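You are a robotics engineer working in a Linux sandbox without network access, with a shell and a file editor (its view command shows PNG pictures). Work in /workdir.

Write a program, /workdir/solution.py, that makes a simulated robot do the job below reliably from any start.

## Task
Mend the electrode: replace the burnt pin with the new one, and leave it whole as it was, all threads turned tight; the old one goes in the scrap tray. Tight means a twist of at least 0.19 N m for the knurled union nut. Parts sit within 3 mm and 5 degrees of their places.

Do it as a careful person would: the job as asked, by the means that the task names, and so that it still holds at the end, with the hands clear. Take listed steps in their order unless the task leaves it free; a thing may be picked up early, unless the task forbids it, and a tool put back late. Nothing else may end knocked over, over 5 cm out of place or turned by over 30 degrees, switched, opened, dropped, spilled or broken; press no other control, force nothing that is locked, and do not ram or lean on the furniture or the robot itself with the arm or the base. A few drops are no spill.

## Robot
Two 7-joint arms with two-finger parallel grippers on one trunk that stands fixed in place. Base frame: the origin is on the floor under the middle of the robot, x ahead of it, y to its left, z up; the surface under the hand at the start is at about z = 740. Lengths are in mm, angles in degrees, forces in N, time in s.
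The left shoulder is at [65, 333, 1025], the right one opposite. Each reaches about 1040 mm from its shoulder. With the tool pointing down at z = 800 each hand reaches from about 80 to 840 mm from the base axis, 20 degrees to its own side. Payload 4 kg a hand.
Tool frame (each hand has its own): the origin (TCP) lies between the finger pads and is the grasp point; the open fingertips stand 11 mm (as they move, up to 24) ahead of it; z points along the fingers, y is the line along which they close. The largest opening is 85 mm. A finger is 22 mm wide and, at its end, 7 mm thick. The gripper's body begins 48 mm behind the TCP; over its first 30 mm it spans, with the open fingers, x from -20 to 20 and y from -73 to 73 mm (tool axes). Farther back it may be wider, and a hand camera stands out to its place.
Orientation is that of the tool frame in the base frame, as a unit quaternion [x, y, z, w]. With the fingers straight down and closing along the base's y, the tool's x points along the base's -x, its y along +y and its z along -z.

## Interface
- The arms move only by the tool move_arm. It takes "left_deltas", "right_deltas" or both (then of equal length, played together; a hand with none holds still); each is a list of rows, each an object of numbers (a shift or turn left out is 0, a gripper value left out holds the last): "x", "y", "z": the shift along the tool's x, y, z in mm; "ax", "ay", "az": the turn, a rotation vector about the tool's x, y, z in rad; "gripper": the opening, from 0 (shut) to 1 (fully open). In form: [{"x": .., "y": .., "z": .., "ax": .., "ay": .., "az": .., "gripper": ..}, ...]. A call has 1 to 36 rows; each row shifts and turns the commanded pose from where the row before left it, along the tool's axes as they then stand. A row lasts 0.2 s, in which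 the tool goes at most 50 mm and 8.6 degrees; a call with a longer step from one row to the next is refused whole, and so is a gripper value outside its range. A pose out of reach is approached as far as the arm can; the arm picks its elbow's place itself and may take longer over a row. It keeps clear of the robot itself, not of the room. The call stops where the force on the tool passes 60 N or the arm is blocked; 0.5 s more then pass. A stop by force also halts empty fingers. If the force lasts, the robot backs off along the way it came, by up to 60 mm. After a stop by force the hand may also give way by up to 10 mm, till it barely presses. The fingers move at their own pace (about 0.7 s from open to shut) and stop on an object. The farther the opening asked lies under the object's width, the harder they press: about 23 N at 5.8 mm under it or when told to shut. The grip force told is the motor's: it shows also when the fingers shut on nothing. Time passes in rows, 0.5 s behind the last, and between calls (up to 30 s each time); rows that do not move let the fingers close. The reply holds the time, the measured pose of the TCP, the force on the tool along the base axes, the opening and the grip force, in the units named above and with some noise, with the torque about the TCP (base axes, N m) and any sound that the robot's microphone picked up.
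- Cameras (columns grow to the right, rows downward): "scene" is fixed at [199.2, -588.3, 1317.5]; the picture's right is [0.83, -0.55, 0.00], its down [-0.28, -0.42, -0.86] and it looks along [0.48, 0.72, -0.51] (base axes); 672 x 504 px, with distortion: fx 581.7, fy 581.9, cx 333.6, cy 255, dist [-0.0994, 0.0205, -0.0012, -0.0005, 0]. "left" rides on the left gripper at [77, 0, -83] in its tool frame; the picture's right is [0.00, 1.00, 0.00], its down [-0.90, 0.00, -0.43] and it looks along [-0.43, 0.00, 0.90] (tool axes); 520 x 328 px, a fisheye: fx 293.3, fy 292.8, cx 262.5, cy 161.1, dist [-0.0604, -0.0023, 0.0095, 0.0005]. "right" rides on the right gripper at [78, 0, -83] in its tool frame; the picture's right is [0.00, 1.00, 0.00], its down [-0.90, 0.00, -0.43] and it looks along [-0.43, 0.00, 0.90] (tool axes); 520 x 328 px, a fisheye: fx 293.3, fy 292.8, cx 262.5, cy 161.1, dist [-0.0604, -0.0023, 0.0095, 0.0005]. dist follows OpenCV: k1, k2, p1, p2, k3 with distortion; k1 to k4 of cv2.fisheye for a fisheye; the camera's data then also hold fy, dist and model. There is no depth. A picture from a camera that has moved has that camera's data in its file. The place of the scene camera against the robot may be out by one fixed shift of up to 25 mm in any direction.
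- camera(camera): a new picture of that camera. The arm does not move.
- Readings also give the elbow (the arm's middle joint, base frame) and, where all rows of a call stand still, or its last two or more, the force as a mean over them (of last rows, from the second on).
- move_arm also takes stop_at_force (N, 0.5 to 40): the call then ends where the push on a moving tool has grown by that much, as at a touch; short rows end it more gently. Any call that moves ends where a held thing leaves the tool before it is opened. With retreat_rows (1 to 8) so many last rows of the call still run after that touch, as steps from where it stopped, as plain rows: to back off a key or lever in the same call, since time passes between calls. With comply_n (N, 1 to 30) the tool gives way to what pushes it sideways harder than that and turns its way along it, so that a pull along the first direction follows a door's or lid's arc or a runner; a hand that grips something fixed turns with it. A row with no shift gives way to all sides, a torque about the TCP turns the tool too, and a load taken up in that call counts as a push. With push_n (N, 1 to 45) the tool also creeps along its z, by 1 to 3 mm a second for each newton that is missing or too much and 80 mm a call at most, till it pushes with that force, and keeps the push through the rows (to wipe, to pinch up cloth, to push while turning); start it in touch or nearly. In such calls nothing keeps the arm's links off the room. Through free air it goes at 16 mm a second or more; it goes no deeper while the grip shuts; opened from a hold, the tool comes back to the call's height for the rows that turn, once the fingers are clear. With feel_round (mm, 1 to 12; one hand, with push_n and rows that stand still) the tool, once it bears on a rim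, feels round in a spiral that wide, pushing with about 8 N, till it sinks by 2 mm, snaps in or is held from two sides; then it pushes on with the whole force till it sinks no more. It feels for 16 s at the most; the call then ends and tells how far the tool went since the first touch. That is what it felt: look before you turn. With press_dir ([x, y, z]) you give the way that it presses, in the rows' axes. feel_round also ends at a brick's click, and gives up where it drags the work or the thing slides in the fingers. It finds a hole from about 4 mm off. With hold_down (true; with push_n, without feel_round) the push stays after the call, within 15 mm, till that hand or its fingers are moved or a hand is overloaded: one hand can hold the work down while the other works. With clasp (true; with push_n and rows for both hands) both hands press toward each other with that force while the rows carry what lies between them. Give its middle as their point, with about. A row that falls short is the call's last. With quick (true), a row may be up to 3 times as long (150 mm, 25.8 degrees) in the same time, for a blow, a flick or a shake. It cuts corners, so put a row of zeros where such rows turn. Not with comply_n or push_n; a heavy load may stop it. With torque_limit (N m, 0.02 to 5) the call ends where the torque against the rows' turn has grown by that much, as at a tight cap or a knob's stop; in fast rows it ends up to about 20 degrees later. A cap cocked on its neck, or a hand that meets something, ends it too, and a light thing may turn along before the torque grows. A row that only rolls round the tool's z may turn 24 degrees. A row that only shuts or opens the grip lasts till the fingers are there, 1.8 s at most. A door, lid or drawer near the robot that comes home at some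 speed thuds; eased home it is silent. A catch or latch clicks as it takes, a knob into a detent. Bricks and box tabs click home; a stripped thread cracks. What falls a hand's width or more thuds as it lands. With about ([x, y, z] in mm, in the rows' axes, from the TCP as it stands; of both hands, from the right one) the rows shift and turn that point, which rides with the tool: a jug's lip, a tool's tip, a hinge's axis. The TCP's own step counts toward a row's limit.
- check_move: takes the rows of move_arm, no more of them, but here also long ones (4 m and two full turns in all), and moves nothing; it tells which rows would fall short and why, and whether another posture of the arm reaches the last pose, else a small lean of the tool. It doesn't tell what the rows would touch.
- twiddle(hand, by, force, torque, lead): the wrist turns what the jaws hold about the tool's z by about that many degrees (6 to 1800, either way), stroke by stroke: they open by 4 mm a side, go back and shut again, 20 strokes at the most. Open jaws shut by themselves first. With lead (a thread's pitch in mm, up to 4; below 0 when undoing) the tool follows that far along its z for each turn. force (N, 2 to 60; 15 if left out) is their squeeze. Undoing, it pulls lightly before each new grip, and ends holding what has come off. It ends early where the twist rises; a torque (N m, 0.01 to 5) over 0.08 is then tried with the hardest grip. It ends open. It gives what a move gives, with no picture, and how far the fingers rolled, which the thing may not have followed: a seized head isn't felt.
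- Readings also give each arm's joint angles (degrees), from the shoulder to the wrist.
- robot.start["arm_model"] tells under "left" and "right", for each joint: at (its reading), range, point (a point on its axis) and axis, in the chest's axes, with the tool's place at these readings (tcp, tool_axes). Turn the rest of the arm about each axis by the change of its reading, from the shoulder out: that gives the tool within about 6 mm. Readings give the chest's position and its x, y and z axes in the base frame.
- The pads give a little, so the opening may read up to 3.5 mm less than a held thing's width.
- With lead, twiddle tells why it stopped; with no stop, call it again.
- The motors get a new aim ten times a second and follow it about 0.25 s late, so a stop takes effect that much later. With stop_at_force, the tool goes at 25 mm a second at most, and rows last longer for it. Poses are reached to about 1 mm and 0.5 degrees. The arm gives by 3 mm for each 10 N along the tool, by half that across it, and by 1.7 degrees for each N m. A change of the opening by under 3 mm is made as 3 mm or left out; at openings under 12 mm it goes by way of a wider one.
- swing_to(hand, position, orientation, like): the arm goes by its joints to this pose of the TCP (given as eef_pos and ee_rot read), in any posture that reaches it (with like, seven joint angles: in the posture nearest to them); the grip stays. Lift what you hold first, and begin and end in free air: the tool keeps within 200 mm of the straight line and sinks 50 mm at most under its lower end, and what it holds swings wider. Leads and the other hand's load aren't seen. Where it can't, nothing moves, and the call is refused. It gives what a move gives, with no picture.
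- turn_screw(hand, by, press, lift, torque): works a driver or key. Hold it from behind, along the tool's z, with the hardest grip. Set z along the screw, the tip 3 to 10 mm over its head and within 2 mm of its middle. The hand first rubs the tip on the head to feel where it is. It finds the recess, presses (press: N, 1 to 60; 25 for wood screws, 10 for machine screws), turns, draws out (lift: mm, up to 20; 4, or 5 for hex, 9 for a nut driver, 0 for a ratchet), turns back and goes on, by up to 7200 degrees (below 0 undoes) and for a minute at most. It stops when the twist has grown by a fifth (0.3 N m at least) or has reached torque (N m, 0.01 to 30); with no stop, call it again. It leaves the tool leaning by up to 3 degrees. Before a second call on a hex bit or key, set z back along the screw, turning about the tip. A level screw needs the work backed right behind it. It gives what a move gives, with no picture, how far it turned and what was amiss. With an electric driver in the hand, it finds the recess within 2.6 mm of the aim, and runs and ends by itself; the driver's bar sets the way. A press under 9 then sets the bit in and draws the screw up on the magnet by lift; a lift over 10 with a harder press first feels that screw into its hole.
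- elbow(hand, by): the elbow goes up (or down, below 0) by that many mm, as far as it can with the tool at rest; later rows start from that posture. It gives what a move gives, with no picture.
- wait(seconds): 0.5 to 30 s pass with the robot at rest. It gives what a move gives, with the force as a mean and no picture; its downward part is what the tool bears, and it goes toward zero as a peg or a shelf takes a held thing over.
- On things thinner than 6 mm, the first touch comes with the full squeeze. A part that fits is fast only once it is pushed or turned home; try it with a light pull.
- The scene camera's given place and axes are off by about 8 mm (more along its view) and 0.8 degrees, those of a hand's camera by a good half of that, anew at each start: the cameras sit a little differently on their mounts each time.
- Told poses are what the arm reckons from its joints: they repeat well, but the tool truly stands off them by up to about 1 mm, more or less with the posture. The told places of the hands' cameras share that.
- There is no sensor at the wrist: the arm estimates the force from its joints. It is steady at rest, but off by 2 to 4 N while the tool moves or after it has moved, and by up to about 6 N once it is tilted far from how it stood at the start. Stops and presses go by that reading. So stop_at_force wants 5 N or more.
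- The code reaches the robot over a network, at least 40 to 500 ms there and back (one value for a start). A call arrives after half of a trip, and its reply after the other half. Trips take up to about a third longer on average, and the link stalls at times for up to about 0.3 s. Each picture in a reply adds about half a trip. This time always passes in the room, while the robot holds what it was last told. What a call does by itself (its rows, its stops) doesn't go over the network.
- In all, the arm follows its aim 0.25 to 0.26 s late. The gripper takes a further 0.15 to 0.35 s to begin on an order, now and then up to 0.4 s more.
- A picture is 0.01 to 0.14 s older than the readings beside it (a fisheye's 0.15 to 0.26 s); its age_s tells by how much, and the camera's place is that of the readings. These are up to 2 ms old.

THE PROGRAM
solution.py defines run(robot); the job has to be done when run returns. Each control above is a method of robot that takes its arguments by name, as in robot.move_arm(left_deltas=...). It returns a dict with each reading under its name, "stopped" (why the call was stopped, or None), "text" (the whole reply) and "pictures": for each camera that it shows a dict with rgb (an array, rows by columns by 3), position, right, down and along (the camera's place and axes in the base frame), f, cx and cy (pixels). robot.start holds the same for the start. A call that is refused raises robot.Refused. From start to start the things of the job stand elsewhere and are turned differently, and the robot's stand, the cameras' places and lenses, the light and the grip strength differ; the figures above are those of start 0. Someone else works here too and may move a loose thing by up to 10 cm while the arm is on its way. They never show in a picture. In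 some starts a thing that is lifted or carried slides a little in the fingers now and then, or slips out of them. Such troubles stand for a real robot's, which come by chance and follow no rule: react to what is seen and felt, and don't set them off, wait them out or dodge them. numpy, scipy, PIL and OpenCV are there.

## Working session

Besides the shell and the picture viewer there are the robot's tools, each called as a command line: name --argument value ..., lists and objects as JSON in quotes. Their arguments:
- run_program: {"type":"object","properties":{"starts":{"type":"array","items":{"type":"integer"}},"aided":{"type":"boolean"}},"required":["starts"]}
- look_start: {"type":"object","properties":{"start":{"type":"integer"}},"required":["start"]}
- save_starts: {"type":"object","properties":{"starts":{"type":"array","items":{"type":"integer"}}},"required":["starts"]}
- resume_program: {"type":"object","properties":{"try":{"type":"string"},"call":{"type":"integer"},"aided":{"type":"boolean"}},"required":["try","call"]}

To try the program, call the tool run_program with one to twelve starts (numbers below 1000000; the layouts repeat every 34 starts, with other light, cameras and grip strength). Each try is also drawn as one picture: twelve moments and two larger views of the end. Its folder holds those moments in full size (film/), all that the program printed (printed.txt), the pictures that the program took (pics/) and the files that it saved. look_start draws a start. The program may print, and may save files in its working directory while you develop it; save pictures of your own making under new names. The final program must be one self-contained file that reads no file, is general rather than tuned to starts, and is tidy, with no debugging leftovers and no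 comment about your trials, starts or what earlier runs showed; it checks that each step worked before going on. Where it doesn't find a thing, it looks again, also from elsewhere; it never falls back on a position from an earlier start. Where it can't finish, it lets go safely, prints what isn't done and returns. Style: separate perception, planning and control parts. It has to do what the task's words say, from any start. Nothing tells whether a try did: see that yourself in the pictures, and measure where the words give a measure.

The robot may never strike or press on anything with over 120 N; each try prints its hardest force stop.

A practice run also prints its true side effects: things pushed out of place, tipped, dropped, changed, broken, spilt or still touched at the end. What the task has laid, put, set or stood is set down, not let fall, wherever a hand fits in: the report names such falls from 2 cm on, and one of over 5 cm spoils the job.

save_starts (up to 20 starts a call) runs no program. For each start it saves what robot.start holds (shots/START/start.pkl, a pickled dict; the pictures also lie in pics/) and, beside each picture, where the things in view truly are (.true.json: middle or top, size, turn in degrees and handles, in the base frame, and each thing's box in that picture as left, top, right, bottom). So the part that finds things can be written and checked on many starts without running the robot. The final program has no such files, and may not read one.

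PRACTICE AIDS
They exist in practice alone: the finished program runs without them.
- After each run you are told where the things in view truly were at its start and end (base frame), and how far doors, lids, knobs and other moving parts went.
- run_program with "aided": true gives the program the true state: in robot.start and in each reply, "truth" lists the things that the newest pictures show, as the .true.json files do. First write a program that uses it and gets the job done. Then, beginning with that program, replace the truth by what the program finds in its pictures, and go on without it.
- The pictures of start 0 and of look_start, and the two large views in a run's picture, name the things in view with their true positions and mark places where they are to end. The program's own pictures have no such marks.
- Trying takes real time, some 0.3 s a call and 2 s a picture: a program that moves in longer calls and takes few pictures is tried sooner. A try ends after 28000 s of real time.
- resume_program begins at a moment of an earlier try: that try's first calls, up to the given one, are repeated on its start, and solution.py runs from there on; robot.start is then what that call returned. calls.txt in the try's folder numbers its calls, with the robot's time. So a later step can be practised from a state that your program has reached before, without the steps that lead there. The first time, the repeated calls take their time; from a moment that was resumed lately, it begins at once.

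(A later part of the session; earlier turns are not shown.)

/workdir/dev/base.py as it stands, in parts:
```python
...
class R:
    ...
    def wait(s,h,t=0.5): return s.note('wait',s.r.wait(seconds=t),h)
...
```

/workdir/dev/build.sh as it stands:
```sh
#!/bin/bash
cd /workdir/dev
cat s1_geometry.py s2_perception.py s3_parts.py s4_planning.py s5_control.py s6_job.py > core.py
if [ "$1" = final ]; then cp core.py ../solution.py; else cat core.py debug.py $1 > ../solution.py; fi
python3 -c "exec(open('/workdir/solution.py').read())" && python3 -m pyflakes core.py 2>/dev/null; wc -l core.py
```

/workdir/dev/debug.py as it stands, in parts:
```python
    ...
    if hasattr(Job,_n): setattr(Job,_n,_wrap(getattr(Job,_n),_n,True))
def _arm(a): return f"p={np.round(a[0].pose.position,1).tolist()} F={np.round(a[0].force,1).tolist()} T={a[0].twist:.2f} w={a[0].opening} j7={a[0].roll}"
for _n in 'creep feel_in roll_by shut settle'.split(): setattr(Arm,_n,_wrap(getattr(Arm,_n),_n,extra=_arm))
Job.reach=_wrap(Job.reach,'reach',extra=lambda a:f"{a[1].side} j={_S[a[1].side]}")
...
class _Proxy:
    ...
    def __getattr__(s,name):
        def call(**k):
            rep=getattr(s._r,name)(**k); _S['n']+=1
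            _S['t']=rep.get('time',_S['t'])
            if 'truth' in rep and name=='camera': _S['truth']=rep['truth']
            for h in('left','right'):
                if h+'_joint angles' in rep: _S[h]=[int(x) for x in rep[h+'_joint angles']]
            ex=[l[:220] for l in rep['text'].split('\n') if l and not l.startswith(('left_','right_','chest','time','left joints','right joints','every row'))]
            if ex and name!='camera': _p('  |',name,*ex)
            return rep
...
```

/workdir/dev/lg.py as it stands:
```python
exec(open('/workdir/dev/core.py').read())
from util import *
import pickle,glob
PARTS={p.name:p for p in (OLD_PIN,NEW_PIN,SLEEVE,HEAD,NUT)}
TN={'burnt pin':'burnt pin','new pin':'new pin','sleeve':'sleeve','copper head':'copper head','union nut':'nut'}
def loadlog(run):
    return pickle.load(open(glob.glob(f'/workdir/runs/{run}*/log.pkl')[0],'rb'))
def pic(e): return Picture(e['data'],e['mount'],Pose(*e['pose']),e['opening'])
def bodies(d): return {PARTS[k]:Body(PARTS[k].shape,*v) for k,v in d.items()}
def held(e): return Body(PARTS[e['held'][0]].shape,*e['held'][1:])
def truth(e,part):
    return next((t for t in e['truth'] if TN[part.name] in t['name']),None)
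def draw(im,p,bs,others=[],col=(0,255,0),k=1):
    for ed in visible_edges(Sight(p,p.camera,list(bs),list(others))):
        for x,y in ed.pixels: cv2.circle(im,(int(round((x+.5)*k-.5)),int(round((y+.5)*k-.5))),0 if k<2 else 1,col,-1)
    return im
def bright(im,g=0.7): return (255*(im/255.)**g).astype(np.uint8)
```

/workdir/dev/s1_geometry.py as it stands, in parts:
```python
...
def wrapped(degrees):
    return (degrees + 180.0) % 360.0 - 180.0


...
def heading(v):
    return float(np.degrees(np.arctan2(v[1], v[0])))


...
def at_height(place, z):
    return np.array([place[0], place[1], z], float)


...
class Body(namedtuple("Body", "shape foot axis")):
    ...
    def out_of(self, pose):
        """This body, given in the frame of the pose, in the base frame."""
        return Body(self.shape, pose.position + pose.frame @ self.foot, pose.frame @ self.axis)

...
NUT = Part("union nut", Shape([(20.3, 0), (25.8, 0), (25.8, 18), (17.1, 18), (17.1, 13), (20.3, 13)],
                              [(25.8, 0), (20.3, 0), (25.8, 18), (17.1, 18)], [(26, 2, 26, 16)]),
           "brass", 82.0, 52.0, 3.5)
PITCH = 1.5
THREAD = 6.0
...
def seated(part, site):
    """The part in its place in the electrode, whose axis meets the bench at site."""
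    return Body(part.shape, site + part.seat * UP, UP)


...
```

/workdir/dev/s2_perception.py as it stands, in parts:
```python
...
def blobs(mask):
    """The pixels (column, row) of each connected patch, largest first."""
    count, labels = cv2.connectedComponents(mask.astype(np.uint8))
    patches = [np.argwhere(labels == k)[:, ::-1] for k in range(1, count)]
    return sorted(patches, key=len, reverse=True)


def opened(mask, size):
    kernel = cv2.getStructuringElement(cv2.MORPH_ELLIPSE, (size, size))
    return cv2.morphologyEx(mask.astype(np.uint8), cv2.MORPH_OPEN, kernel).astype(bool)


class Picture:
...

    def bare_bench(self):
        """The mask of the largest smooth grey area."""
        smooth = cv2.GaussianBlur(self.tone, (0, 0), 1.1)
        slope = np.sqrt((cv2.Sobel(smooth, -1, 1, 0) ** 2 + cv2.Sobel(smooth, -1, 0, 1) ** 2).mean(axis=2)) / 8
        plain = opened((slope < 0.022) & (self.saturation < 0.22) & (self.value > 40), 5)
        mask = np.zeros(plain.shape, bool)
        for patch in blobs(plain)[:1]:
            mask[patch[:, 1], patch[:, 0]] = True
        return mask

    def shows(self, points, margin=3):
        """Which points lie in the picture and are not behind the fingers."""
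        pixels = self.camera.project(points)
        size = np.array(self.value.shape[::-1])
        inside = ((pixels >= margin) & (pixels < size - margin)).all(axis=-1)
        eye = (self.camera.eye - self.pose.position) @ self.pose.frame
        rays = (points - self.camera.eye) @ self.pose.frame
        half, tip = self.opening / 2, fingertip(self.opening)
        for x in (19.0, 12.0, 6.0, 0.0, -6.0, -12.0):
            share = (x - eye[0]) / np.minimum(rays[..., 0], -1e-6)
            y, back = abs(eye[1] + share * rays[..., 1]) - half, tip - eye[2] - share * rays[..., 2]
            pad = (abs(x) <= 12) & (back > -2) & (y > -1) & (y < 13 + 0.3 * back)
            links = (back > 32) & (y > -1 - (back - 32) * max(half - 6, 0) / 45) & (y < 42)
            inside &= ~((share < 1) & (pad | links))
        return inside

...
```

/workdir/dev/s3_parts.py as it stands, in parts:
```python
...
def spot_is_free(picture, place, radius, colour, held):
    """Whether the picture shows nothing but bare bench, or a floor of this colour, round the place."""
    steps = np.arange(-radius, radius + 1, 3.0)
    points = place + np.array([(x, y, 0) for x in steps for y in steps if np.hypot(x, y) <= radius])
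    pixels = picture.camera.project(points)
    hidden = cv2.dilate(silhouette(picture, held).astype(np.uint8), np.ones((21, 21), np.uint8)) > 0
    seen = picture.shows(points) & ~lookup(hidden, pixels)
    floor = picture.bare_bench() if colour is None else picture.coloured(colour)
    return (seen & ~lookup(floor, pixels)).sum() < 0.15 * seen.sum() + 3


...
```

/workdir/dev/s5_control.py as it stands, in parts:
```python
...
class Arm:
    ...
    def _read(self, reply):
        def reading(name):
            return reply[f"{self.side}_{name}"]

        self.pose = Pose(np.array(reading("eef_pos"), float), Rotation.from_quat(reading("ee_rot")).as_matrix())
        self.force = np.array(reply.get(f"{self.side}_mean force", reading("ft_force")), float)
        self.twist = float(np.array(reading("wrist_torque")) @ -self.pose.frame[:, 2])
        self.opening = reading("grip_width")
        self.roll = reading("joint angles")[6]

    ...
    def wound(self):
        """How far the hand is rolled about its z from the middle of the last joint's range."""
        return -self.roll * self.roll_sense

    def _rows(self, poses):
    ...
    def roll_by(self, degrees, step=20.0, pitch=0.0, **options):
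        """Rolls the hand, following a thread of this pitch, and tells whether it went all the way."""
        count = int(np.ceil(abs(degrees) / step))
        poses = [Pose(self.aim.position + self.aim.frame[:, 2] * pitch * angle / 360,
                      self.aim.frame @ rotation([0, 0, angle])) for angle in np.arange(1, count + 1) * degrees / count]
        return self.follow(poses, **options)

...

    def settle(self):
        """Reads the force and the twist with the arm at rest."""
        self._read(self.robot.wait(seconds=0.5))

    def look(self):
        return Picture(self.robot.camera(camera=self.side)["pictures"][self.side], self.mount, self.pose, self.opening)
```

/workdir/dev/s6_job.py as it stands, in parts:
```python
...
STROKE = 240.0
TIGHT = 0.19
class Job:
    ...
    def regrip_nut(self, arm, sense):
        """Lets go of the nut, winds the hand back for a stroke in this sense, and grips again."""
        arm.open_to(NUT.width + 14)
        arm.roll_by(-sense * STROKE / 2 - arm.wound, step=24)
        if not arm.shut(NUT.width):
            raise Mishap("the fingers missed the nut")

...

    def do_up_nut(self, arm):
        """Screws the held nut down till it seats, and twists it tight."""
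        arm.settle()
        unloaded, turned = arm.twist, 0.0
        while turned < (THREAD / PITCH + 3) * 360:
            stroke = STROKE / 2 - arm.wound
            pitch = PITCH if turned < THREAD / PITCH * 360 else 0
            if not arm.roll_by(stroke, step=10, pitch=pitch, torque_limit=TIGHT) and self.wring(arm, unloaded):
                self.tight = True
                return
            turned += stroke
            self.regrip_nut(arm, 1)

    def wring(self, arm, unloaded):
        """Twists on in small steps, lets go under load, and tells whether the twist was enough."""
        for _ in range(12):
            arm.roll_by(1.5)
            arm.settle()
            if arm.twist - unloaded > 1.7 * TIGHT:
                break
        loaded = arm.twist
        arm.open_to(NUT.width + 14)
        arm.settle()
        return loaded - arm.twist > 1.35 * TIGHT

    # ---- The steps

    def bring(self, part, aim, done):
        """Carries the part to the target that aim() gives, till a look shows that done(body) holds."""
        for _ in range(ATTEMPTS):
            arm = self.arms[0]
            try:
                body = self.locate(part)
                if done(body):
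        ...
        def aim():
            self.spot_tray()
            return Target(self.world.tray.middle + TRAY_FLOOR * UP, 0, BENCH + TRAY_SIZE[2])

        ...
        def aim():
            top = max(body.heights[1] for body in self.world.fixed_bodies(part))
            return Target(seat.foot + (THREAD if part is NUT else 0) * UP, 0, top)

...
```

View /workdir/pics/a.png

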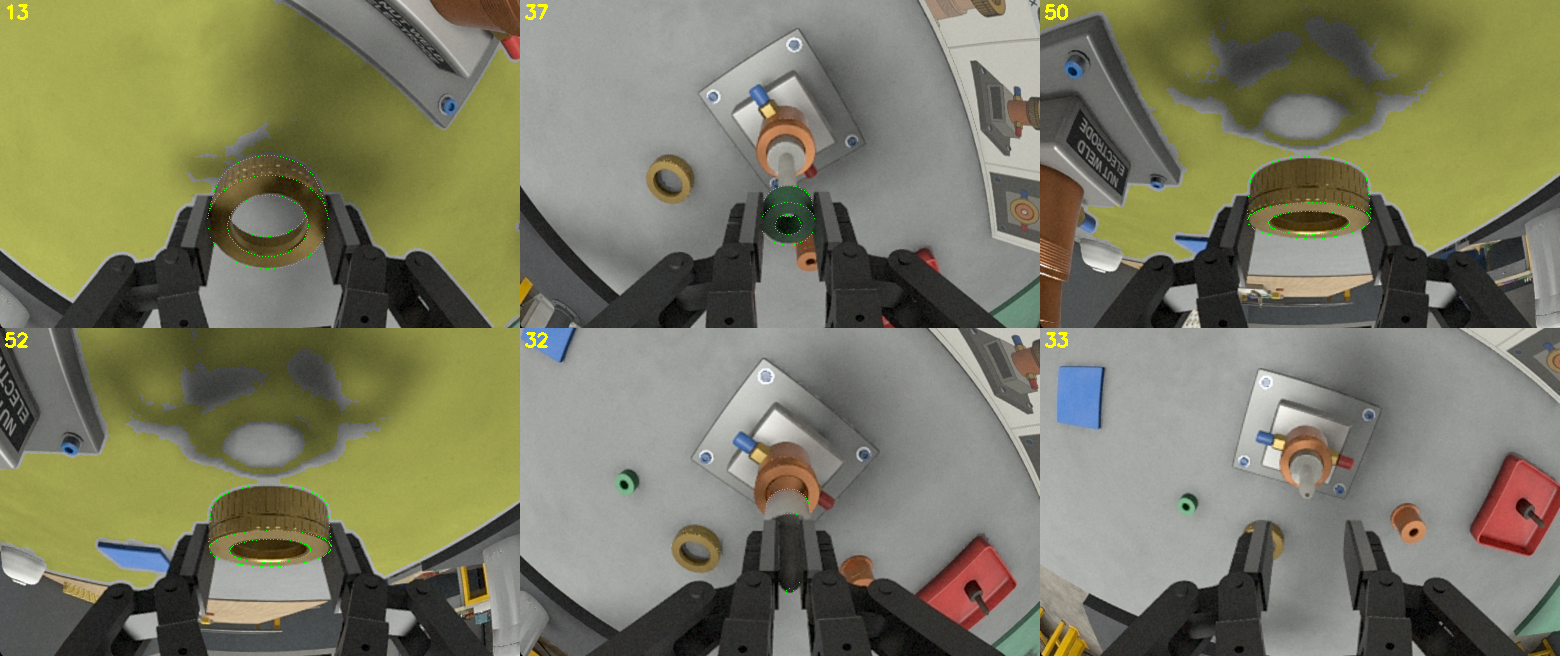

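View /workdir/pics/b.png

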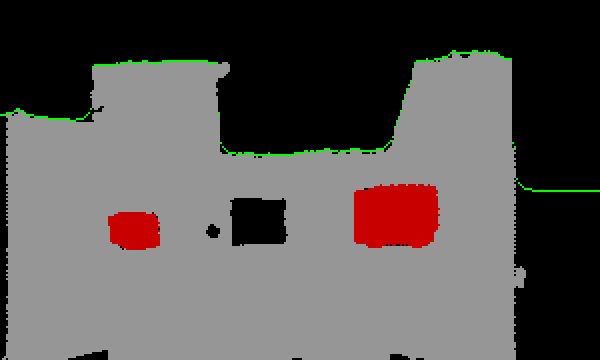

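```bash
cd /workdir/dev; sed -n '514,519p' ../runs/009_start0/calls.txt | cut -c1-150; cat > x1.py <<'E'

def run(robot):
    import pickle
    rep=robot.wait(seconds=0.5)
    def T(): return [(t['centre'][2],t['yaw']) for t in robot.camera(camera='left')['truth'] if 'nut' in t['name']]
    def step(d,n,tag):
        out=[]
        for i in range(n):
            r=robot.move_arm(left_deltas=[{'az':float(np.radians(d))},{'x':0.},{'x':0.}]); out.append(r['left_wrist_torque'][2])
        print(tag,r['left_joint angles'][6],r['left_grip_width'],' '.join(f'{100*v:3.0f}' for v in out),T())
    def back(d): robot.move_arm(left_deltas=[{'az':float(np.radians(d))}])
    print(rep['left_grip_width'],rep['left_eef_pos'],T())
    step(1.5,16,'free+'); back(-24); step(1.5,16,'free+'); step(-1.5,16,'free-')
    back(-12)
    robot.move_arm(left_deltas=[{'gripper':0.}])
    for k in range(5): step(-0.7,4,'undo')
    step(-1.5,8,'undo')
    for k in range(6): step(1.5,4,'do')
    step(1.5,16,'do')
E
./build.sh x1.py
```

```text
514 819.4 s move_arm
515 820.5 s wait
516 821.8 s move_arm
517 823.0 s move_arm
518 823.3 s check_move
519 824.6 s move_arm
1521 core.py
```

resume_program --try "009_start0" --call 515 --aided true

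```text
start 0: the program ran to its end; ended at 970 s after 137 calls; force stops 0; side effects: ne nut is still touched; picture: runs/010_start0/film.png
truly, at the start (base frame, mm): new pin middle [616.0, 214.0, 772.0], turned -110.0 degrees; copper head middle [640.0, 100.0, 848.0], turned -90.0 degrees; knurled union nut middle [640.0, 100.0, 831.0], turned -90.0 degrees; burnt pin middle [640.0, 100.0, 848.0], turned -90.0 degrees; tray top [651.0, -235.0, 744.0], turned -89.0 degrees; blue pad middle [620.0, 400.0, 744.0], turned -86.0 degrees
truly, at the end (base frame, mm): new pin middle [640.0, 100.0, 848.0], turned -120.0 degrees; copper head middle [640.0, 100.0, 848.0], turned -72.0 degrees; knurled union nut middle [640.0, 100.0, 831.0], turned 157.0 degrees; burnt pin middle [655.0, -235.0, 776.0], turned -99.0 degrees; tray top [651.0, -235.0, 744.0], turned -89.0 degrees; leaflet middle [914.0, -17.0, 873.0], turned -89.0 degrees; blue pad middle [620.0, 400.0, 744.0], turned -86.0 degrees; scrap tray middle [651.0, -235.0, 755.0], turned -89.0 degrees
66.5 [638.9, 100.2, 847.8] [(831.0, 157.0)]
free+ 39.7 66.5   8   9  11   3   0  15  13   7  18  12  -1   4   0  -5   7   0 [(831.0, 157.0)]
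free+ 44.3 66.5   8  13   5  14   9  18  28  20  10   5  -1  15  18  12   0  -1 [(831.0, 157.0)]
free- 21.6 66.5  11   8  11   5   0   7  11  11  11  -6   2  -5   4   6  10  13 [(831.0, 157.0)]
undo 8.1 51.6 -26 -31 -24 -17 [(831.0, 159.0)]
undo 5.4 51.6 -23 -23 -22 -24 [(831.0, 162.0)]
undo 2.9 51.6 -24 -22 -24 -17 [(831.0, 165.0)]
undo 0.0 51.6 -19 -17 -27 -27 [(831.0, 168.0)]
undo -3.2 51.6 -24 -24 -16 -18 [(831.0, 171.0)]
undo -14.7 51.6 -12  -3 -11  -6   1   6   4   6 [(831.0, -177.0)]
do -9.4 51.6  16   3   9  17 [(831.0, 178.0)]
do -4.2 51.6  20  17  25  25 [(831.0, 172.0)]
do 2.0 50.9  35  19  15  14 [(831.0, 171.0)]
do 7.5 50.4  15  29  30  22 [(831.0, 167.0)]
do 13.3 50.4  27  43  39  28 [(831.0, 161.0)]
do 18.3 50.4  34  41  44  72 [(831.0, 157.0)]
do 42.3 50.9  78  67  50  62  59  60  46  41  50  55  35  27  36  30  15  16 [(831.0, 157.0)]
```

```bash
cd /workdir/dev; python3 - <<'E'
import re
s=open('s5_control.py').read()
s=s.replace('''        """How far the hand is rolled about its z from the middle of the last joint's range."""
        return -self.roll * self.roll_sense
''','''        """How far the upright hand is rolled about its z from having its camera turned away from the shoulder."""
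        return wrapped(heading(self.aim.position - self.shoulder) - heading(self.aim.frame[:, 0]))
''')
a=s.index('    def settle(self)'); b=s.index('    def look(self)')
s=s[:a]+s[b:]
s=s.replace('''        self.force = np.array(reply.get(f"{self.side}_mean force", reading("ft_force")), float)
''','')
open('s5_control.py','w').write(s)

s=open('s6_job.py').read()
a=s.index('    def do_up_nut('); b=s.index('    # ---- The steps')
s=s[:a]+'''    def do_up_nut(self, arm):
        """Screws the held nut down, slowly where its seat is near, till it is tight."""
        idle, to_seat = [arm.twist], THREAD / PITCH * 360
        while to_seat > -3 * 360:
            before = arm.wound
            pace, limit = (15, 0.45) if to_seat > STROKE + 60 else (6, 0.3)
            ran = arm.roll_by(STROKE / 2 - before, pace, PITCH if to_seat > 0 else 0, torque_limit=limit)
            if not ran and self.wring(arm, np.mean(idle)) > 1.4 * TIGHT:
                self.tight = True
                return
            to_seat -= max(arm.wound - before, 30)
            self.regrip_nut(arm, 1)
            idle.append(arm.twist)

    @staticmethod
    def wring(arm, idle):
        """Twists on in small steps while the nut resists, and returns the greatest twist that it bore.

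        The arm's reading ripples with the angle, so three steps are averaged."""
        twists, greatest = [], 0.0
        while len(twists) < 22 and greatest < 2.1 * TIGHT:
            arm.roll_by(2.0)
            twists.append(arm.twist - idle)
            greatest = max(greatest, sum(twists[-3:]) / 3)
            if len(twists) > 7 and greatest < 0.6 * TIGHT:
                break
        return greatest

'''+s[b:]
open('s6_job.py','w').write(s)

s=open('s2_perception.py').read()
a=s.index('    def bare_bench('); b=s.index('    def shows(')
s=s[:a]+'''    def plain_grey(self, steepest):
        """The mask of what is grey and has no edge steeper than this."""
        smooth = cv2.GaussianBlur(self.tone, (0, 0), 1.1)
        slope = np.sqrt((cv2.Sobel(smooth, -1, 1, 0) ** 2 + cv2.Sobel(smooth, -1, 0, 1) ** 2).mean(axis=2)) / 8
        return opened((slope < steepest) & (self.saturation < 0.25), 5)

    def bare_bench(self):
        """The mask of the largest plain grey area."""
        mask = np.zeros(self.value.shape, bool)
        for patch in blobs(self.plain_grey(0.022) & (self.value > 40))[:1]:
            mask[patch[:, 1], patch[:, 0]] = True
        return mask

'''+s[b:]
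open('s2_perception.py','w').write(s)
s=open('s3_parts.py').read()
s=s.replace("floor = picture.bare_bench() if colour is None","floor = picture.plain_grey(0.045) if colour is None")
open('s3_parts.py','w').write(s)
s=open('debug.py').read()
s=s.replace(" F={np.round(a[0].force,1).tolist()}"," F={_S.get(a[0].side+'F')}").replace("shut settle'","shut'")
s=s.replace("_S[h]=[int(x) for x in rep[h+'_joint angles']]","_S[h]=[int(x) for x in rep[h+'_joint angles']]; _S[h+'F']=rep[h+'_ft_force']")
open('debug.py','w').write(s)
E
./build.sh; cat > t6.py <<'E'
from lg import *
L=loadlog('009')
for i in (13,17,21,26,50,51,52,53,54,55,56,57,58,59):
    e=L['pics'][i]; p=pic(e); h=held(e).out_of(p.pose); place=at_height(h.middle,744 if i==26 else 740)
    print(i,spot_is_free(p,place,h.shape.radius+18,'red' if i==26 else None,h),end='; ')
    if i==13: print('on pin',spot_is_free(p,np.array([616,214,740.]),44,None,h))
e=L['pics'][12];p=pic(e); print([spot_is_free(p,np.array([616+d,214,740.]),44,None,seated(NUT,e['site'])) for d in (0,-20,-30,-40,-60)])
E
python3 t6.py
```

```text
1522 core.py
13 True; on pin True
17 True; 21 True; 26 True; 50 True; 51 True; 52 True; 53 True; 54 True; 55 True; 56 True; 57 True; 58 True; 59 True; [np.False_, np.False_, np.False_, np.True_, np.True_]
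```

run_program --starts '[2,4,8,10,12,15,16,17,22,24,26,33]' --aided true

```text
start 2: the program ran to its end; ended at 692 s after 353 calls; force stops 0; side effects: ne nut is still touched; picture: runs/011_start2/film.png
truly, at the start (base frame, mm): new pin middle [536.0, 236.0, 780.0], turned 106.0 degrees; copper head middle [690.0, 50.0, 848.0], turned -90.0 degrees; knurled union nut middle [690.0, 50.0, 831.0], turned -90.0 degrees; burnt pin middle [690.0, 50.0, 848.0], turned -90.0 degrees; tray top [612.0, -216.0, 744.0], turned -61.0 degrees; blue pad middle [577.0, 222.0, 744.0], turned -80.0 degrees; scrap tray middle [612.0, -216.0, 755.0], turned -61.0 degrees
truly, at the end (base frame, mm): copper head middle [690.0, 50.0, 848.0], turned -70.0 degrees; knurled union nut middle [690.0, 50.0, 831.0], turned -71.0 degrees; burnt pin middle [614.0, -217.0, 776.0], turned -92.0 degrees; tray top [612.0, -216.0, 744.0], turned -61.0 degrees; blue pad middle [577.0, 222.0, 744.0], turned -80.0 degrees; leaflet middle [933.0, 31.0, 873.0], turned -99.0 degrees; scrap tray middle [612.0, -216.0, 755.0], turned -61.0 degrees
  = roll_by True [0.0s] p=[691.0, 50.7, 846.7] F=[-1.7, 1.3, 1.0] T=-0.04 w=66.0 j7=-104.2 
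 344  659.8   = shut True [0.0s] p=[690.2, 50.3, 847.1] F=[-3.6, 2.6, 1.3] T=-0.07 w=50.4 j7=-104.1 
 345  664.7   = roll_by True [0.0s] p=[690.1, 50.3, 845.9] F=[-0.1, 1.2, 3.1] T=-0.05 w=50.0 j7=106.1 
 347  671.1   = roll_by True [0.0s] p=[691.1, 50.2, 844.8] F=[0.2, 0.2, 0.2] T=0.06 w=66.0 j7=-104.8 
 348  673.1   = shut True [0.0s] p=[690.1, 50.3, 844.8] F=[-3.8, 0.5, 1.7] T=0.03 w=50.0 j7=-104.7 
 349  678.0   = roll_by True [0.0s] p=[690.3, 50.3, 844.0] F=[-1.5, 1.4, 2.6] T=-0.15 w=50.0 j7=105.7 
 351  684.5   = roll_by True [0.0s] p=[690.6, 50.6, 842.8] F=[0.7, 1.2, 1.4] T=-0.07 w=66.0 j7=-107.0 
 352  686.8   = shut True [0.0s] p=[690.2, 50.5, 843.0] F=[-3.4, 0.9, 1.9] T=-0.06 w=50.0 j7=-107.0 
 353  691.7     | move_arm stopped in row 17 (left hand): the torque grew by the amount asked; the commanded pose is now the measured one
 353  691.7   = roll_by False [0.0s] p=[690.3, 50.5, 842.6] F=[-0.5, -0.3, 0.6] T=-0.23 w=50.0 j7=-18.8 
 353  691.7   > wring left
 353  691.7   ! wring TypeError Job.wring() takes 2 positional arguments but 3 were given
 353  691.7  ! do_up_nut TypeError Job.wring() takes 2 positional arguments but 3 were given
 353  691.7 ! put TypeError Job.wring() takes 2 positional arguments but 3 were given
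Traceback (most recent call last):
  File "solution.py", line 1593, in run
    try: _run(_Proxy(robot))
         ~~~~^^^^^^^^^^^^^^^
  File "solution.py", line 1518, in run
    to_do[0][1]()
    ~~~~~~~~~~~^^
  File "solution.py", line 1506, in <lambda>
    ("do the union nut up tight", lambda: self.mount(NUT))]
                                          ~~~~~~~~~~^^^^^
  File "solution.py", line 1495, in mount
    self.bring(part, aim, done)
    ~~~~~~~~~~^^^^^^^^^^^^^^^^^
  File "solution.py", line 1457, in bring
    self.put(arm, part, carry.targets)
    ~~~~~~~~^^^^^^^^^^^^^^^^^^^^^^^^^^
  File "solution.py", line 1552, in g
    try: r=f(*a,**k)
           ~^^^^^^^^
  File "solution.py", line 1347, in put
    self.do_up_nut(arm)
    ~~~~~~~~~~~~~~^^^^^
  File "solution.py", line 1552, in g
    try: r=f(*a,**k)
           ~^^^^^^^^
  File "solution.py", line 1422, in do_up_nut
    if not ran and self.wring(arm, np.mean(idle)) > 1.4 * TIGHT:
                   ~~~~~~~~~~^^^^^^^^^^^^^^^^^^^^
  File "solution.py", line 1552, in g
    try: r=f(*a,**k)
           ~^^^^^^^^
TypeError: Job.wring() takes 2 positional arguments but 3 were given

start 4: the program ran to its end; ended at 481 s after 277 calls; force stops 0; side effects: none; picture: runs/011_start4/film.png
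truly, at the start (base frame, mm): new pin middle [642.0, 310.0, 772.0], turned 16.0 degrees; copper head middle [640.0, -100.0, 848.0], turned -90.0 degrees; knurled union nut middle [640.0, -100.0, 831.0], turned -90.0 degrees; burnt pin middle [640.0, -100.0, 848.0], turned -90.0 degrees; tray top [585.0, -300.0, 744.0], turned -64.0 degrees; scrap tray middle [585.0, -300.0, 755.0], turned -64.0 degrees; blue pad middle [620.0, 200.0, 744.0], turned -86.0 degrees
truly, at the end (base frame, mm): new pin middle [640.0, -100.0, 848.0], turned 1.0 degrees; insulating sleeve middle [501.0, 10.0, 747.0], turned -95.0 degrees; copper head middle [601.0, 50.0, 758.0], turned -77.0 degrees; knurled union nut middle [500.0, -110.0, 749.0], turned 172.0 degrees; burnt pin middle [589.0, -299.0, 776.0], turned -89.0 degrees; tray top [585.0, -300.0, 744.0], turned -64.0 degrees; scrap tray middle [585.0, -300.0, 755.0], turned -64.0 degrees
 [0.1s] right j=[-144, -56, -108, 33, -56, 108, 20] 
 260  456.3  pic 55 right 
 260  456.3  = find_part (B(mid=[657.4, -98.7, 752.0] tilt=90.0 hd=-76), 0.35) [0.6s]  [('ew pin', [640.0, -100.0, 848.0], 0, 1.0)]
 260  456.3  > spot_on_bench new pin
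 262  459.1   = reach O(hover=[657.0, -99.0, 910.0] low=[657.4, -98.7, 910.0] side=22 lean=-0) [0.1s] right j=[-140, -63, -110, 47, -57, 93, 26] 
 263  459.1   pic 56 right 
 263  459.1   = find_part (B(mid=[645.6, -97.4, 752.0] tilt=90.0 hd=-99), 0.38) [2.0s]  [('ew pin', [640.0, -100.0, 848.0], 0, 1.0)]
 265  466.0   = reach O(hover=[646.0, -97.0, 872.0] low=[645.6, -97.4, 872.0] side=-98 lean=-0) [0.1s] right j=[-135, -70, -98, 55, -68, 94, -87] 
 266  466.0   pic 57 right 
 266  466.0   = confirm_loose (B(mid=[645.6, -97.6, 752.0] tilt=90.0 hd=-98), 0.00) [0.1s]  [('ew pin', [640.0, -100.0, 848.0], 0, 1.0)]
 268  469.8  = reach O(hover=[649.0, -118.0, 1030.0] low=[649.3, -118.0, 1029.8] side=-24 lean=-15) [0.0s] right j=[-129, -55, -96, 55, -52, 89, -16] 
 269  469.8  pic 58 right 
 269  469.8  = find_part (B(mid=[680.8, -159.0, 772.0] tilt=0.0 hd=-92), 0.34) [0.2s]  [('ew pin', [640.0, -100.0, 848.0], 0, 1.0)]
 269  469.8  > spot_on_bench new pin
 271  472.2   = reach O(hover=[681.0, -159.0, 910.0] low=[680.8, -159.0, 910.0] side=-24 lean=-0) [0.1s] right j=[-146, -65, -107, 46, -60, 95, -13] 
 272  472.2   pic 59 right 
 272  472.2   = find_part (B(mid=[604.9, -96.7, 752.0] tilt=90.0 hd=89), 0.47) [0.8s]  [('ew pin', [640.0, -100.0, 848.0], 0, 1.0)]
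 274  476.8   = reach O(hover=[605.0, -97.0, 872.0] low=[604.9, -96.7, 872.0] side=44 lean=-0) [0.1s] right j=[-132, -60, -114, 66, -52, 82, 53] 
 275  476.8   pic 60 right 
 275  476.8   = confirm_loose (B(mid=[607.3, -97.6, 755.3] tilt=90.0 hd=90), 0.30) [0.1s]  [('ew pin', [640.0, -100.0, 848.0], 0, 1.0)]
 275  476.8  = spot_on_bench B(mid=[607.3, -97.6, 755.3] tilt=90.0 hd=90)   [('ew pin', [640.0, -100.0, 848.0], 0, 1.0)]
 275  476.8 = locate B(mid=[607.3, -97.6, 755.3] tilt=90.0 hd=90)   [('ew pin', [640.0, -100.0, 848.0], 0, 1.0)]
 275  476.8 ! plan_carry Trouble no hand can take the new pin from where it is
Stopped, because no hand can take the new pin from where it is. Not done: set the new pin in the holder; put the sleeve back; put the copper head back; do the union nut up tight.
 275  476.8 > withdraw
 277  481.0  = reach O(hover=[369.0, -469.0, 1045.0] low=[368.6, -469.1, 1044.9] side=-43 lean=-0) [0.0s] right j=[-144, -35, -77, 100, -34, 89, 26]

start 8: the program ran to its end; ended at 45 s after 46 calls; force stops 0; side effects: none; picture: runs/011_start8/film.png
truly, at the start (base frame, mm): new pin middle [485.0, 218.0, 752.0], turned 111.0 degrees; copper head middle [640.0, 100.0, 848.0], turned -90.0 degrees; knurled union nut middle [640.0, 100.0, 831.0], turned -90.0 degrees; burnt pin middle [640.0, 100.0, 848.0], turned -90.0 degrees; tray top [602.0, -187.0, 744.0], turned -114.0 degrees; scrap tray middle [602.0, -187.0, 755.0], turned -114.0 degrees; blue pad middle [555.0, 284.0, 744.0], turned -69.0 degrees
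truly, at the end (base frame, mm): new pin middle [485.0, 218.0, 752.0], turned 111.0 degrees; copper head middle [640.0, 100.0, 848.0], turned -90.0 degrees; knurled union nut middle [640.0, 100.0, 831.0], turned -90.0 degrees; burnt pin middle [640.0, 100.0, 848.0], turned -90.0 degrees; tray top [602.0, -187.0, 744.0], turned -114.0 degrees; blue pad middle [555.0, 284.0, 744.0], turned -69.0 degrees
and 2.0 degrees; another posture of the arm reaches the last pose)
  36   38.7     | check_move left hand would fall short: row 2 (row 2: joint 1 at its end (1 is at the shoulder); short by 6.0 mm and 1.0 degrees; another posture of the arm reaches the last pose)
  37   38.7     | check_move left hand would fall short: row 12 (row 12: joint 1 at its end (1 is at the shoulder); short by 4.0 mm and 5.0 degrees; another posture of the arm reaches the last pose)
  38   38.7     | check_move left hand would fall short: row 15 (row 15: joint 1 at its end (1 is at the shoulder); short by 3.0 mm and 4.0 degrees; another posture of the arm reaches the last pose)
  39   38.7     | check_move left hand would fall short: row 5 (row 5: joint 1 at its end (1 is at the shoulder); short by 5.0 mm and 2.0 degrees; another posture of the arm reaches the last pose)
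  40   38.7     | check_move left hand would fall short: row 7 (row 7: joint 1 at its end (1 is at the shoulder); short by 7.0 mm and 4.0 degrees; another posture of the arm reaches the last pose)
  41   38.7     | check_move left hand would fall short: row 16, 17 (row 16: joint 1 at its end (1 is at the shoulder); short by 4.0 mm and 7.0 degrees; another posture of the arm reaches the last pose)
  42   38.7     | check_move left hand would fall short: row 9, 10 (row 9: joint 1 at its end (1 is at the shoulder); short by 4.0 mm and 3.0 degrees; another posture of the arm reaches the last pose)
  43   38.7     | check_move left hand would fall short: row 17, 18 (row 17: joint 1 at its end (1 is at the shoulder); short by 2.0 mm and 3.0 degrees; another posture of the arm reaches the last pose)
  44   38.7     | check_move left hand would fall short: row 11 (row 11: joint 1 at its end (1 is at the shoulder); short by 7.0 mm and 7.0 degrees; another posture of the arm reaches the last pose)
  44   38.7   ! reach Mishap the left arm found no free way
  44   38.7  ! true_camera Mishap the left arm found no free way
  44   38.7 ! survey Mishap the left arm found no free way
Stopped, because the left arm found no free way. Not done: find the parts; take off the union nut; take off the copper head; take off the sleeve; put the burnt pin in the scrap tray; set the new pin in the holder; put the sleeve back; put the copper head back; do the union nut up tight.
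  44   38.7 > withdraw
  46   44.8  = reach O(hover=[374.0, 457.0, 1045.0] low=[374.1, 457.1, 1045.0] side=-17 lean=-0) [0.0s] left j=[100, -7, 118, 102, 6, 73, 34]

start 10: the program ran to its end; ended at 575 s after 292 calls; force stops 0; side effects: ne nut is still touched; picture: runs/011_start10/film.png
truly, at the start (base frame, mm): new pin middle [523.0, 155.0, 772.0], turned -165.0 degrees; copper head middle [640.0, 100.0, 848.0], turned -90.0 degrees; knurled union nut middle [640.0, 100.0, 831.0], turned -90.0 degrees; burnt pin middle [640.0, 100.0, 848.0], turned -90.0 degrees; tray top [544.0, -112.0, 744.0], turned -79.0 degrees; blue pad middle [620.0, 400.0, 744.0], turned -86.0 degrees; scrap tray middle [544.0, -112.0, 755.0], turned -79.0 degrees
truly, at the end (base frame, mm): copper head middle [640.0, 100.0, 848.0], turned -91.0 degrees; knurled union nut middle [640.0, 100.0, 831.0], turned 51.0 degrees; burnt pin middle [549.0, -114.0, 776.0], turned -90.0 degrees; tray top [544.0, -112.0, 744.0], turned -79.0 degrees; leaflet middle [872.0, 148.0, 873.0], turned -89.0 degrees; scrap tray middle [544.0, -112.0, 755.0], turned -79.0 degrees; blue pad middle [620.0, 400.0, 744.0], turned -86.0 degrees
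   = roll_by True [0.0s] p=[639.0, 99.6, 846.4] F=[0.2, -0.1, 0.6] T=0.18 w=66.0 j7=-93.3 
 282  539.5   = shut True [0.0s] p=[639.8, 100.2, 846.0] F=[-1.8, 0.1, 0.4] T=0.11 w=50.0 j7=-93.5 
 283  544.0   = roll_by True [0.0s] p=[639.8, 100.2, 845.4] F=[-1.1, 1.9, 0.2] T=0.10 w=50.0 j7=98.0 
 285  549.8   = roll_by True [0.0s] p=[639.3, 100.3, 844.9] F=[1.0, 0.4, 1.5] T=0.16 w=66.0 j7=-93.5 
 286  551.8   = shut True [0.0s] p=[639.7, 100.2, 845.2] F=[-0.2, 0.0, -0.2] T=0.14 w=50.4 j7=-93.4 
 288  563.0   = roll_by True [0.0s] p=[639.8, 100.2, 843.9] F=[-2.7, 0.5, -1.0] T=0.06 w=50.0 j7=122.6 
 290  569.9   = roll_by True [0.0s] p=[639.6, 100.0, 844.1] F=[0.3, -0.5, -0.9] T=0.23 w=66.0 j7=-91.2 
 291  571.7   = shut True [0.0s] p=[639.6, 100.0, 845.0] F=[0.8, -0.4, -1.6] T=0.25 w=50.4 j7=-91.1 
 292  575.2     | move_arm stopped in row 12 (left hand): the torque grew by the amount asked; the commanded pose is now the measured one
 292  575.2   = roll_by False [0.0s] p=[639.8, 100.1, 844.8] F=[-0.9, -0.4, 0.8] T=0.16 w=50.4 j7=-31.8 
 292  575.2   > wring left
 292  575.2   ! wring TypeError Job.wring() takes 2 positional arguments but 3 were given
 292  575.2  ! do_up_nut TypeError Job.wring() takes 2 positional arguments but 3 were given
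 292  575.2 ! put TypeError Job.wring() takes 2 positional arguments but 3 were given
Traceback (most recent call last):
  File "solution.py", line 1593, in run
    try: _run(_Proxy(robot))
         ~~~~^^^^^^^^^^^^^^^
  File "solution.py", line 1518, in run
    to_do[0][1]()
    ~~~~~~~~~~~^^
  File "solution.py", line 1506, in <lambda>
    ("do the union nut up tight", lambda: self.mount(NUT))]
                                          ~~~~~~~~~~^^^^^
  File "solution.py", line 1495, in mount
    self.bring(part, aim, done)
    ~~~~~~~~~~^^^^^^^^^^^^^^^^^
  File "solution.py", line 1457, in bring
    self.put(arm, part, carry.targets)
    ~~~~~~~~^^^^^^^^^^^^^^^^^^^^^^^^^^
  File "solution.py", line 1552, in g
    try: r=f(*a,**k)
           ~^^^^^^^^
  File "solution.py", line 1347, in put
    self.do_up_nut(arm)
    ~~~~~~~~~~~~~~^^^^^
  File "solution.py", line 1552, in g
    try: r=f(*a,**k)
           ~^^^^^^^^
  File "solution.py", line 1422, in do_up_nut
    if not ran and self.wring(arm, np.mean(idle)) > 1.4 * TIGHT:
                   ~~~~~~~~~~^^^^^^^^^^^^^^^^^^^^
  File "solution.py", line 1552, in g
    try: r=f(*a,**k)
           ~^^^^^^^^
TypeError: Job.wring() takes 2 positional arguments but 3 were given

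start 12: the program ran to its end; ended at 472 s after 329 calls; force stops 0; side effects: none; picture: runs/011_start12/film.png
truly, at the start (base frame, mm): new pin middle [610.0, 168.0, 772.0], turned 111.0 degrees; copper head middle [690.0, -50.0, 848.0], turned -90.0 degrees; knurled union nut middle [690.0, -50.0, 831.0], turned -90.0 degrees; burnt pin middle [690.0, -50.0, 848.0], turned -90.0 degrees; tray top [628.0, -394.0, 744.0], turned -104.0 degrees
truly, at the end (base frame, mm): new pin middle [690.0, -50.0, 848.0], turned 113.0 degrees; insulating sleeve middle [690.0, -49.0, 849.0], turned -111.0 degrees; copper head middle [580.0, -189.0, 758.0], turned -80.0 degrees; knurled union nut middle [560.0, -69.0, 749.0], turned -89.0 degrees; burnt pin middle [633.0, -395.0, 776.0], turned -81.0 degrees; tray top [628.0, -394.0, 744.0], turned -104.0 degrees; scrap tray middle [628.0, -394.0, 755.0], turned -104.0 degrees
54.7, 102.2, 985.7] side=16 lean=-35) [0.0s] right j=[-103, -39, -129, 84, -26, 36, -8] 
 306  444.6  pic 71 right 
 306  444.6  = find_part (None, 0.00) [0.0s]  [('sleeve', [690.0, -49.0, 849.0], 0, -111.0)]
 308  447.2  = reach O(hover=[480.0, -150.0, 1040.0] low=[480.0, -150.0, 1040.0] side=3 lean=-0) [0.0s] right j=[-127, -27, -127, 80, -21, 81, 2] 
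 309  447.2  pic 72 right 
 309  447.2  = find_part (None, 0.00) [0.0s]  [('sleeve', [690.0, -49.0, 849.0], 0, -111.0)]
 311  450.1  = reach O(hover=[480.0, 150.0, 1040.0] low=[480.0, 150.0, 1040.0] side=9 lean=-0) [0.0s] right j=[-125, -54, -136, 25, -35, 106, -28] 
 312  450.1  pic 73 right 
 312  450.1  = find_part (None, 0.00) [0.0s]  [('sleeve', [690.0, -49.0, 849.0], 0, -111.0)]
 314  454.6  = reach O(hover=[644.0, -437.0, 1030.0] low=[643.5, -436.6, 1029.8] side=-10 lean=-15) [0.0s] right j=[-165, -36, -128, 71, -34, 71, 25] 
 315  454.6  pic 74 right 
 315  454.6  = find_part (None, 0.00) [0.0s]  [('sleeve', [690.0, -49.0, 849.0], 0, -111.0)]
 317  456.6  = reach O(hover=[480.0, -450.0, 1040.0] low=[480.0, -450.0, 1040.0] side=-15 lean=-0) [0.0s] right j=[-161, -26, -122, 84, -22, 81, 24] 
 318  456.6  pic 75 right 
 318  456.6  = find_part (None, 0.00) [0.0s]  [('sleeve', [690.0, -49.0, 849.0], 0, -111.0)]
 320  462.1  = reach O(hover=[609.0, 319.0, 986.0] low=[608.9, 318.6, 985.7] side=50 lean=-35) [0.0s] right j=[-124, -60, -148, 32, -34, 57, 12] 
 321  462.1  pic 76 right 
 321  462.1  = find_part (None, 0.00) [0.0s]  []
 323  464.4  = reach O(hover=[398.0, 299.0, 986.0] low=[398.3, 298.6, 985.7] side=62 lean=-35) [0.0s] right j=[-105, -38, -152, 76, -33, 36, 26] 
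 324  464.4  pic 77 right 
 324  464.4  = find_part (None, 0.00) [0.0s]  [('sleeve', [690.0, -49.0, 849.0], 0, -111.0)]
 324  464.4  > spot_on_electrode sleeve
 326  468.2   = reach O(hover=[667.0, -61.0, 945.0] low=[666.9, -60.9, 944.6] side=24 lean=-15) [0.0s] right j=[-141, -46, -142, 63, -32, 63, 21] 
 327  468.2   pic 78 right 
 327  468.2   = find_on_electrode (B(mid=[690.9, -49.5, 848.1] tilt=0.2 hd=77), 0.23) [0.0s]  [('sleeve', [690.0, -49.0, 849.0], 0, -111.0)]
 327  468.2 ! locate Trouble the sleeve is nowhere to be seen
Stopped, because the sleeve is nowhere to be seen. Not done: put the sleeve back; put the copper head back; do the union nut up tight.
 327  468.2 > withdraw
 329  472.1  = reach O(hover=[367.0, -468.0, 1045.0] low=[366.7, -467.6, 1044.9] side=-23 lean=-0) [0.0s] right j=[-150, -11, -111, 100, -11, 75, 17]

start 15: the program ran to its end; ended at 42 s after 46 calls; force stops 0; side effects: none; picture: runs/011_start15/film.png
truly, at the start (base frame, mm): new pin middle [503.0, 161.0, 780.0], turned -10.0 degrees; copper head middle [640.0, -100.0, 848.0], turned -90.0 degrees; knurled union nut middle [640.0, -100.0, 831.0], turned -90.0 degrees; burnt pin middle [640.0, -100.0, 848.0], turned -90.0 degrees; tray top [623.0, -429.0, 744.0], turned -100.0 degrees; blue pad middle [497.0, 116.0, 744.0], turned -68.0 degrees
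truly, at the end (base frame, mm): new pin middle [503.0, 161.0, 780.0], turned -10.0 degrees; copper head middle [640.0, -100.0, 848.0], turned -90.0 degrees; knurled union nut middle [640.0, -100.0, 831.0], turned -90.0 degrees; burnt pin middle [640.0, -100.0, 848.0], turned -90.0 degrees; tray top [623.0, -429.0, 744.0], turned -100.0 degrees; scrap tray middle [623.0, -429.0, 755.0], turned -100.0 degrees
other posture of the arm reaches the last pose)
  36   36.5     | check_move right hand would fall short: row 2 (row 2: joint 1 at its end (1 is at the shoulder); short by 6.0 mm and 1.0 degrees; another posture of the arm reaches the last pose)
  37   36.5     | check_move right hand would fall short: row 12 (row 12: joint 1 at its end (1 is at the shoulder); short by 5.0 mm and 6.0 degrees; another posture of the arm reaches the last pose)
  38   36.5     | check_move right hand would fall short: row 5 (row 5: joint 1 at its end (1 is at the shoulder); short by 5.0 mm and 2.0 degrees; another posture of the arm reaches the last pose)
  39   36.5     | check_move right hand would fall short: row 15 (row 15: joint 1 at its end (1 is at the shoulder); short by 3.0 mm and 5.0 degrees; another posture of the arm reaches the last pose)
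  40   36.5     | check_move right hand would fall short: row 7 (row 7: joint 1 at its end (1 is at the shoulder); short by 7.0 mm and 4.0 degrees; another posture of the arm reaches the last pose)
  41   36.5     | check_move right hand would fall short: row 16, 17 (row 16: joint 1 at its end (1 is at the shoulder); short by 4.0 mm and 7.0 degrees; another posture of the arm reaches the last pose)
  42   36.5     | check_move right hand would fall short: row 9, 10 (row 9: joint 1 at its end (1 is at the shoulder); short by 4.0 mm and 3.0 degrees; another posture of the arm reaches the last pose)
  43   36.5     | check_move right hand would fall short: row 17, 18 (row 17: joint 1 at its end (1 is at the shoulder); short by 2.0 mm and 4.0 degrees; another posture of the arm reaches the last pose)
  44   36.5     | check_move right hand would fall short: row 10, 12 (row 10: joint 1 at its end (1 is at the shoulder); short by 6.0 mm and 6.0 degrees; another posture of the arm reaches the last pose)
  44   36.5   ! reach Mishap the right arm found no free way
  44   36.5  ! true_camera Mishap the right arm found no free way
  44   36.5 ! survey Mishap the right arm found no free way
Stopped, because the right arm found no free way. Not done: find the parts; take off the union nut; take off the copper head; take off the sleeve; put the burnt pin in the scrap tray; set the new pin in the holder; put the sleeve back; put the copper head back; do the union nut up tight.
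  44   36.5 > withdraw
  46   41.8  = reach O(hover=[375.0, -459.0, 1045.0] low=[375.1, -458.7, 1044.8] side=17 lean=-0) [0.0s] right j=[101, -7, 119, 102, 7, 73, 33]

start 16: the program ran to its end; ended at 257 s after 331 calls; force stops 0; side effects: ne head is still touched; picture: runs/011_start16/film.png
truly, at the start (base frame, mm): new pin middle [585.0, 65.0, 772.0], turned -66.0 degrees; copper head middle [690.0, 150.0, 848.0], turned -90.0 degrees; knurled union nut middle [690.0, 150.0, 831.0], turned -90.0 degrees; burnt pin middle [690.0, 150.0, 848.0], turned -90.0 degrees; tray top [688.0, -161.0, 744.0], turned -71.0 degrees; blue pad middle [670.0, 450.0, 744.0], turned -86.0 degrees
truly, at the end (base frame, mm): new pin middle [585.0, 65.0, 772.0], turned -66.0 degrees; copper head middle [691.0, 150.0, 903.0], turned -91.0 degrees; knurled union nut middle [539.0, 170.0, 749.0], turned 177.0 degrees; burnt pin middle [690.0, 150.0, 848.0], turned -91.0 degrees; tray top [688.0, -161.0, 744.0], turned -71.0 degrees; leaflet middle [918.0, 248.0, 873.0], turned -84.0 degrees; blue pad middle [670.0, 450.0, 744.0], turned -86.0 degrees; scrap tray middle [688.0, -161.0, 755.0], turned -71.0 degrees
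 | check_move left hand would fall short: row 1, 2, 3, 4, 5, 6, 8, 10 (row 1: joint 1 at its end (1 is at the shoulder); short by 20.0 mm and 0.0 degrees; another posture of the arm reaches the last pose)
 328  218.0    | check_move left hand would fall short: row 1, 2, 3, 4, 5, 7, 10, 14 (row 1: joint 1 at its end (1 is at the shoulder); short by 20.0 mm and 0.0 degrees; another posture of the arm reaches the last pose)
 329  218.0    | check_move left hand would fall short: row 1, 2, 3, 4, 5, 6, 7, 8, 9, 10, 11 (row 1: joint 1 at its end (1 is at the shoulder); short by 20.0 mm and 0.0 degrees; another posture of the arm reaches the last pose)
 330  218.0    | check_move left hand would fall short: row 1, 2, 3, 5, 8, 12, 15 (row 1: joint 1 at its end (1 is at the shoulder); short by 20.0 mm and 0.0 degrees; another posture of the arm reaches the last pose)
 331  218.0    | check_move left hand would fall short: row 1, 2, 3, 4, 5, 6, 7, 8, 9, 10, 11, 12, 13, 14 (row 1: joint 1 at its end (1 is at the shoulder); short by 20.0 mm and 0.0 degrees; another posture of the arm reaches the last pose)
 331  218.0  ! reach Mishap the left arm found no free way
 331  218.0 ! put Trouble there is no place to set the copper head down
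Stopped, because there is no place to set the copper head down. Not done: take off the copper head; take off the sleeve; put the burnt pin in the scrap tray; set the new pin in the holder; put the sleeve back; put the copper head back; do the union nut up tight.
 331  218.0 > withdraw
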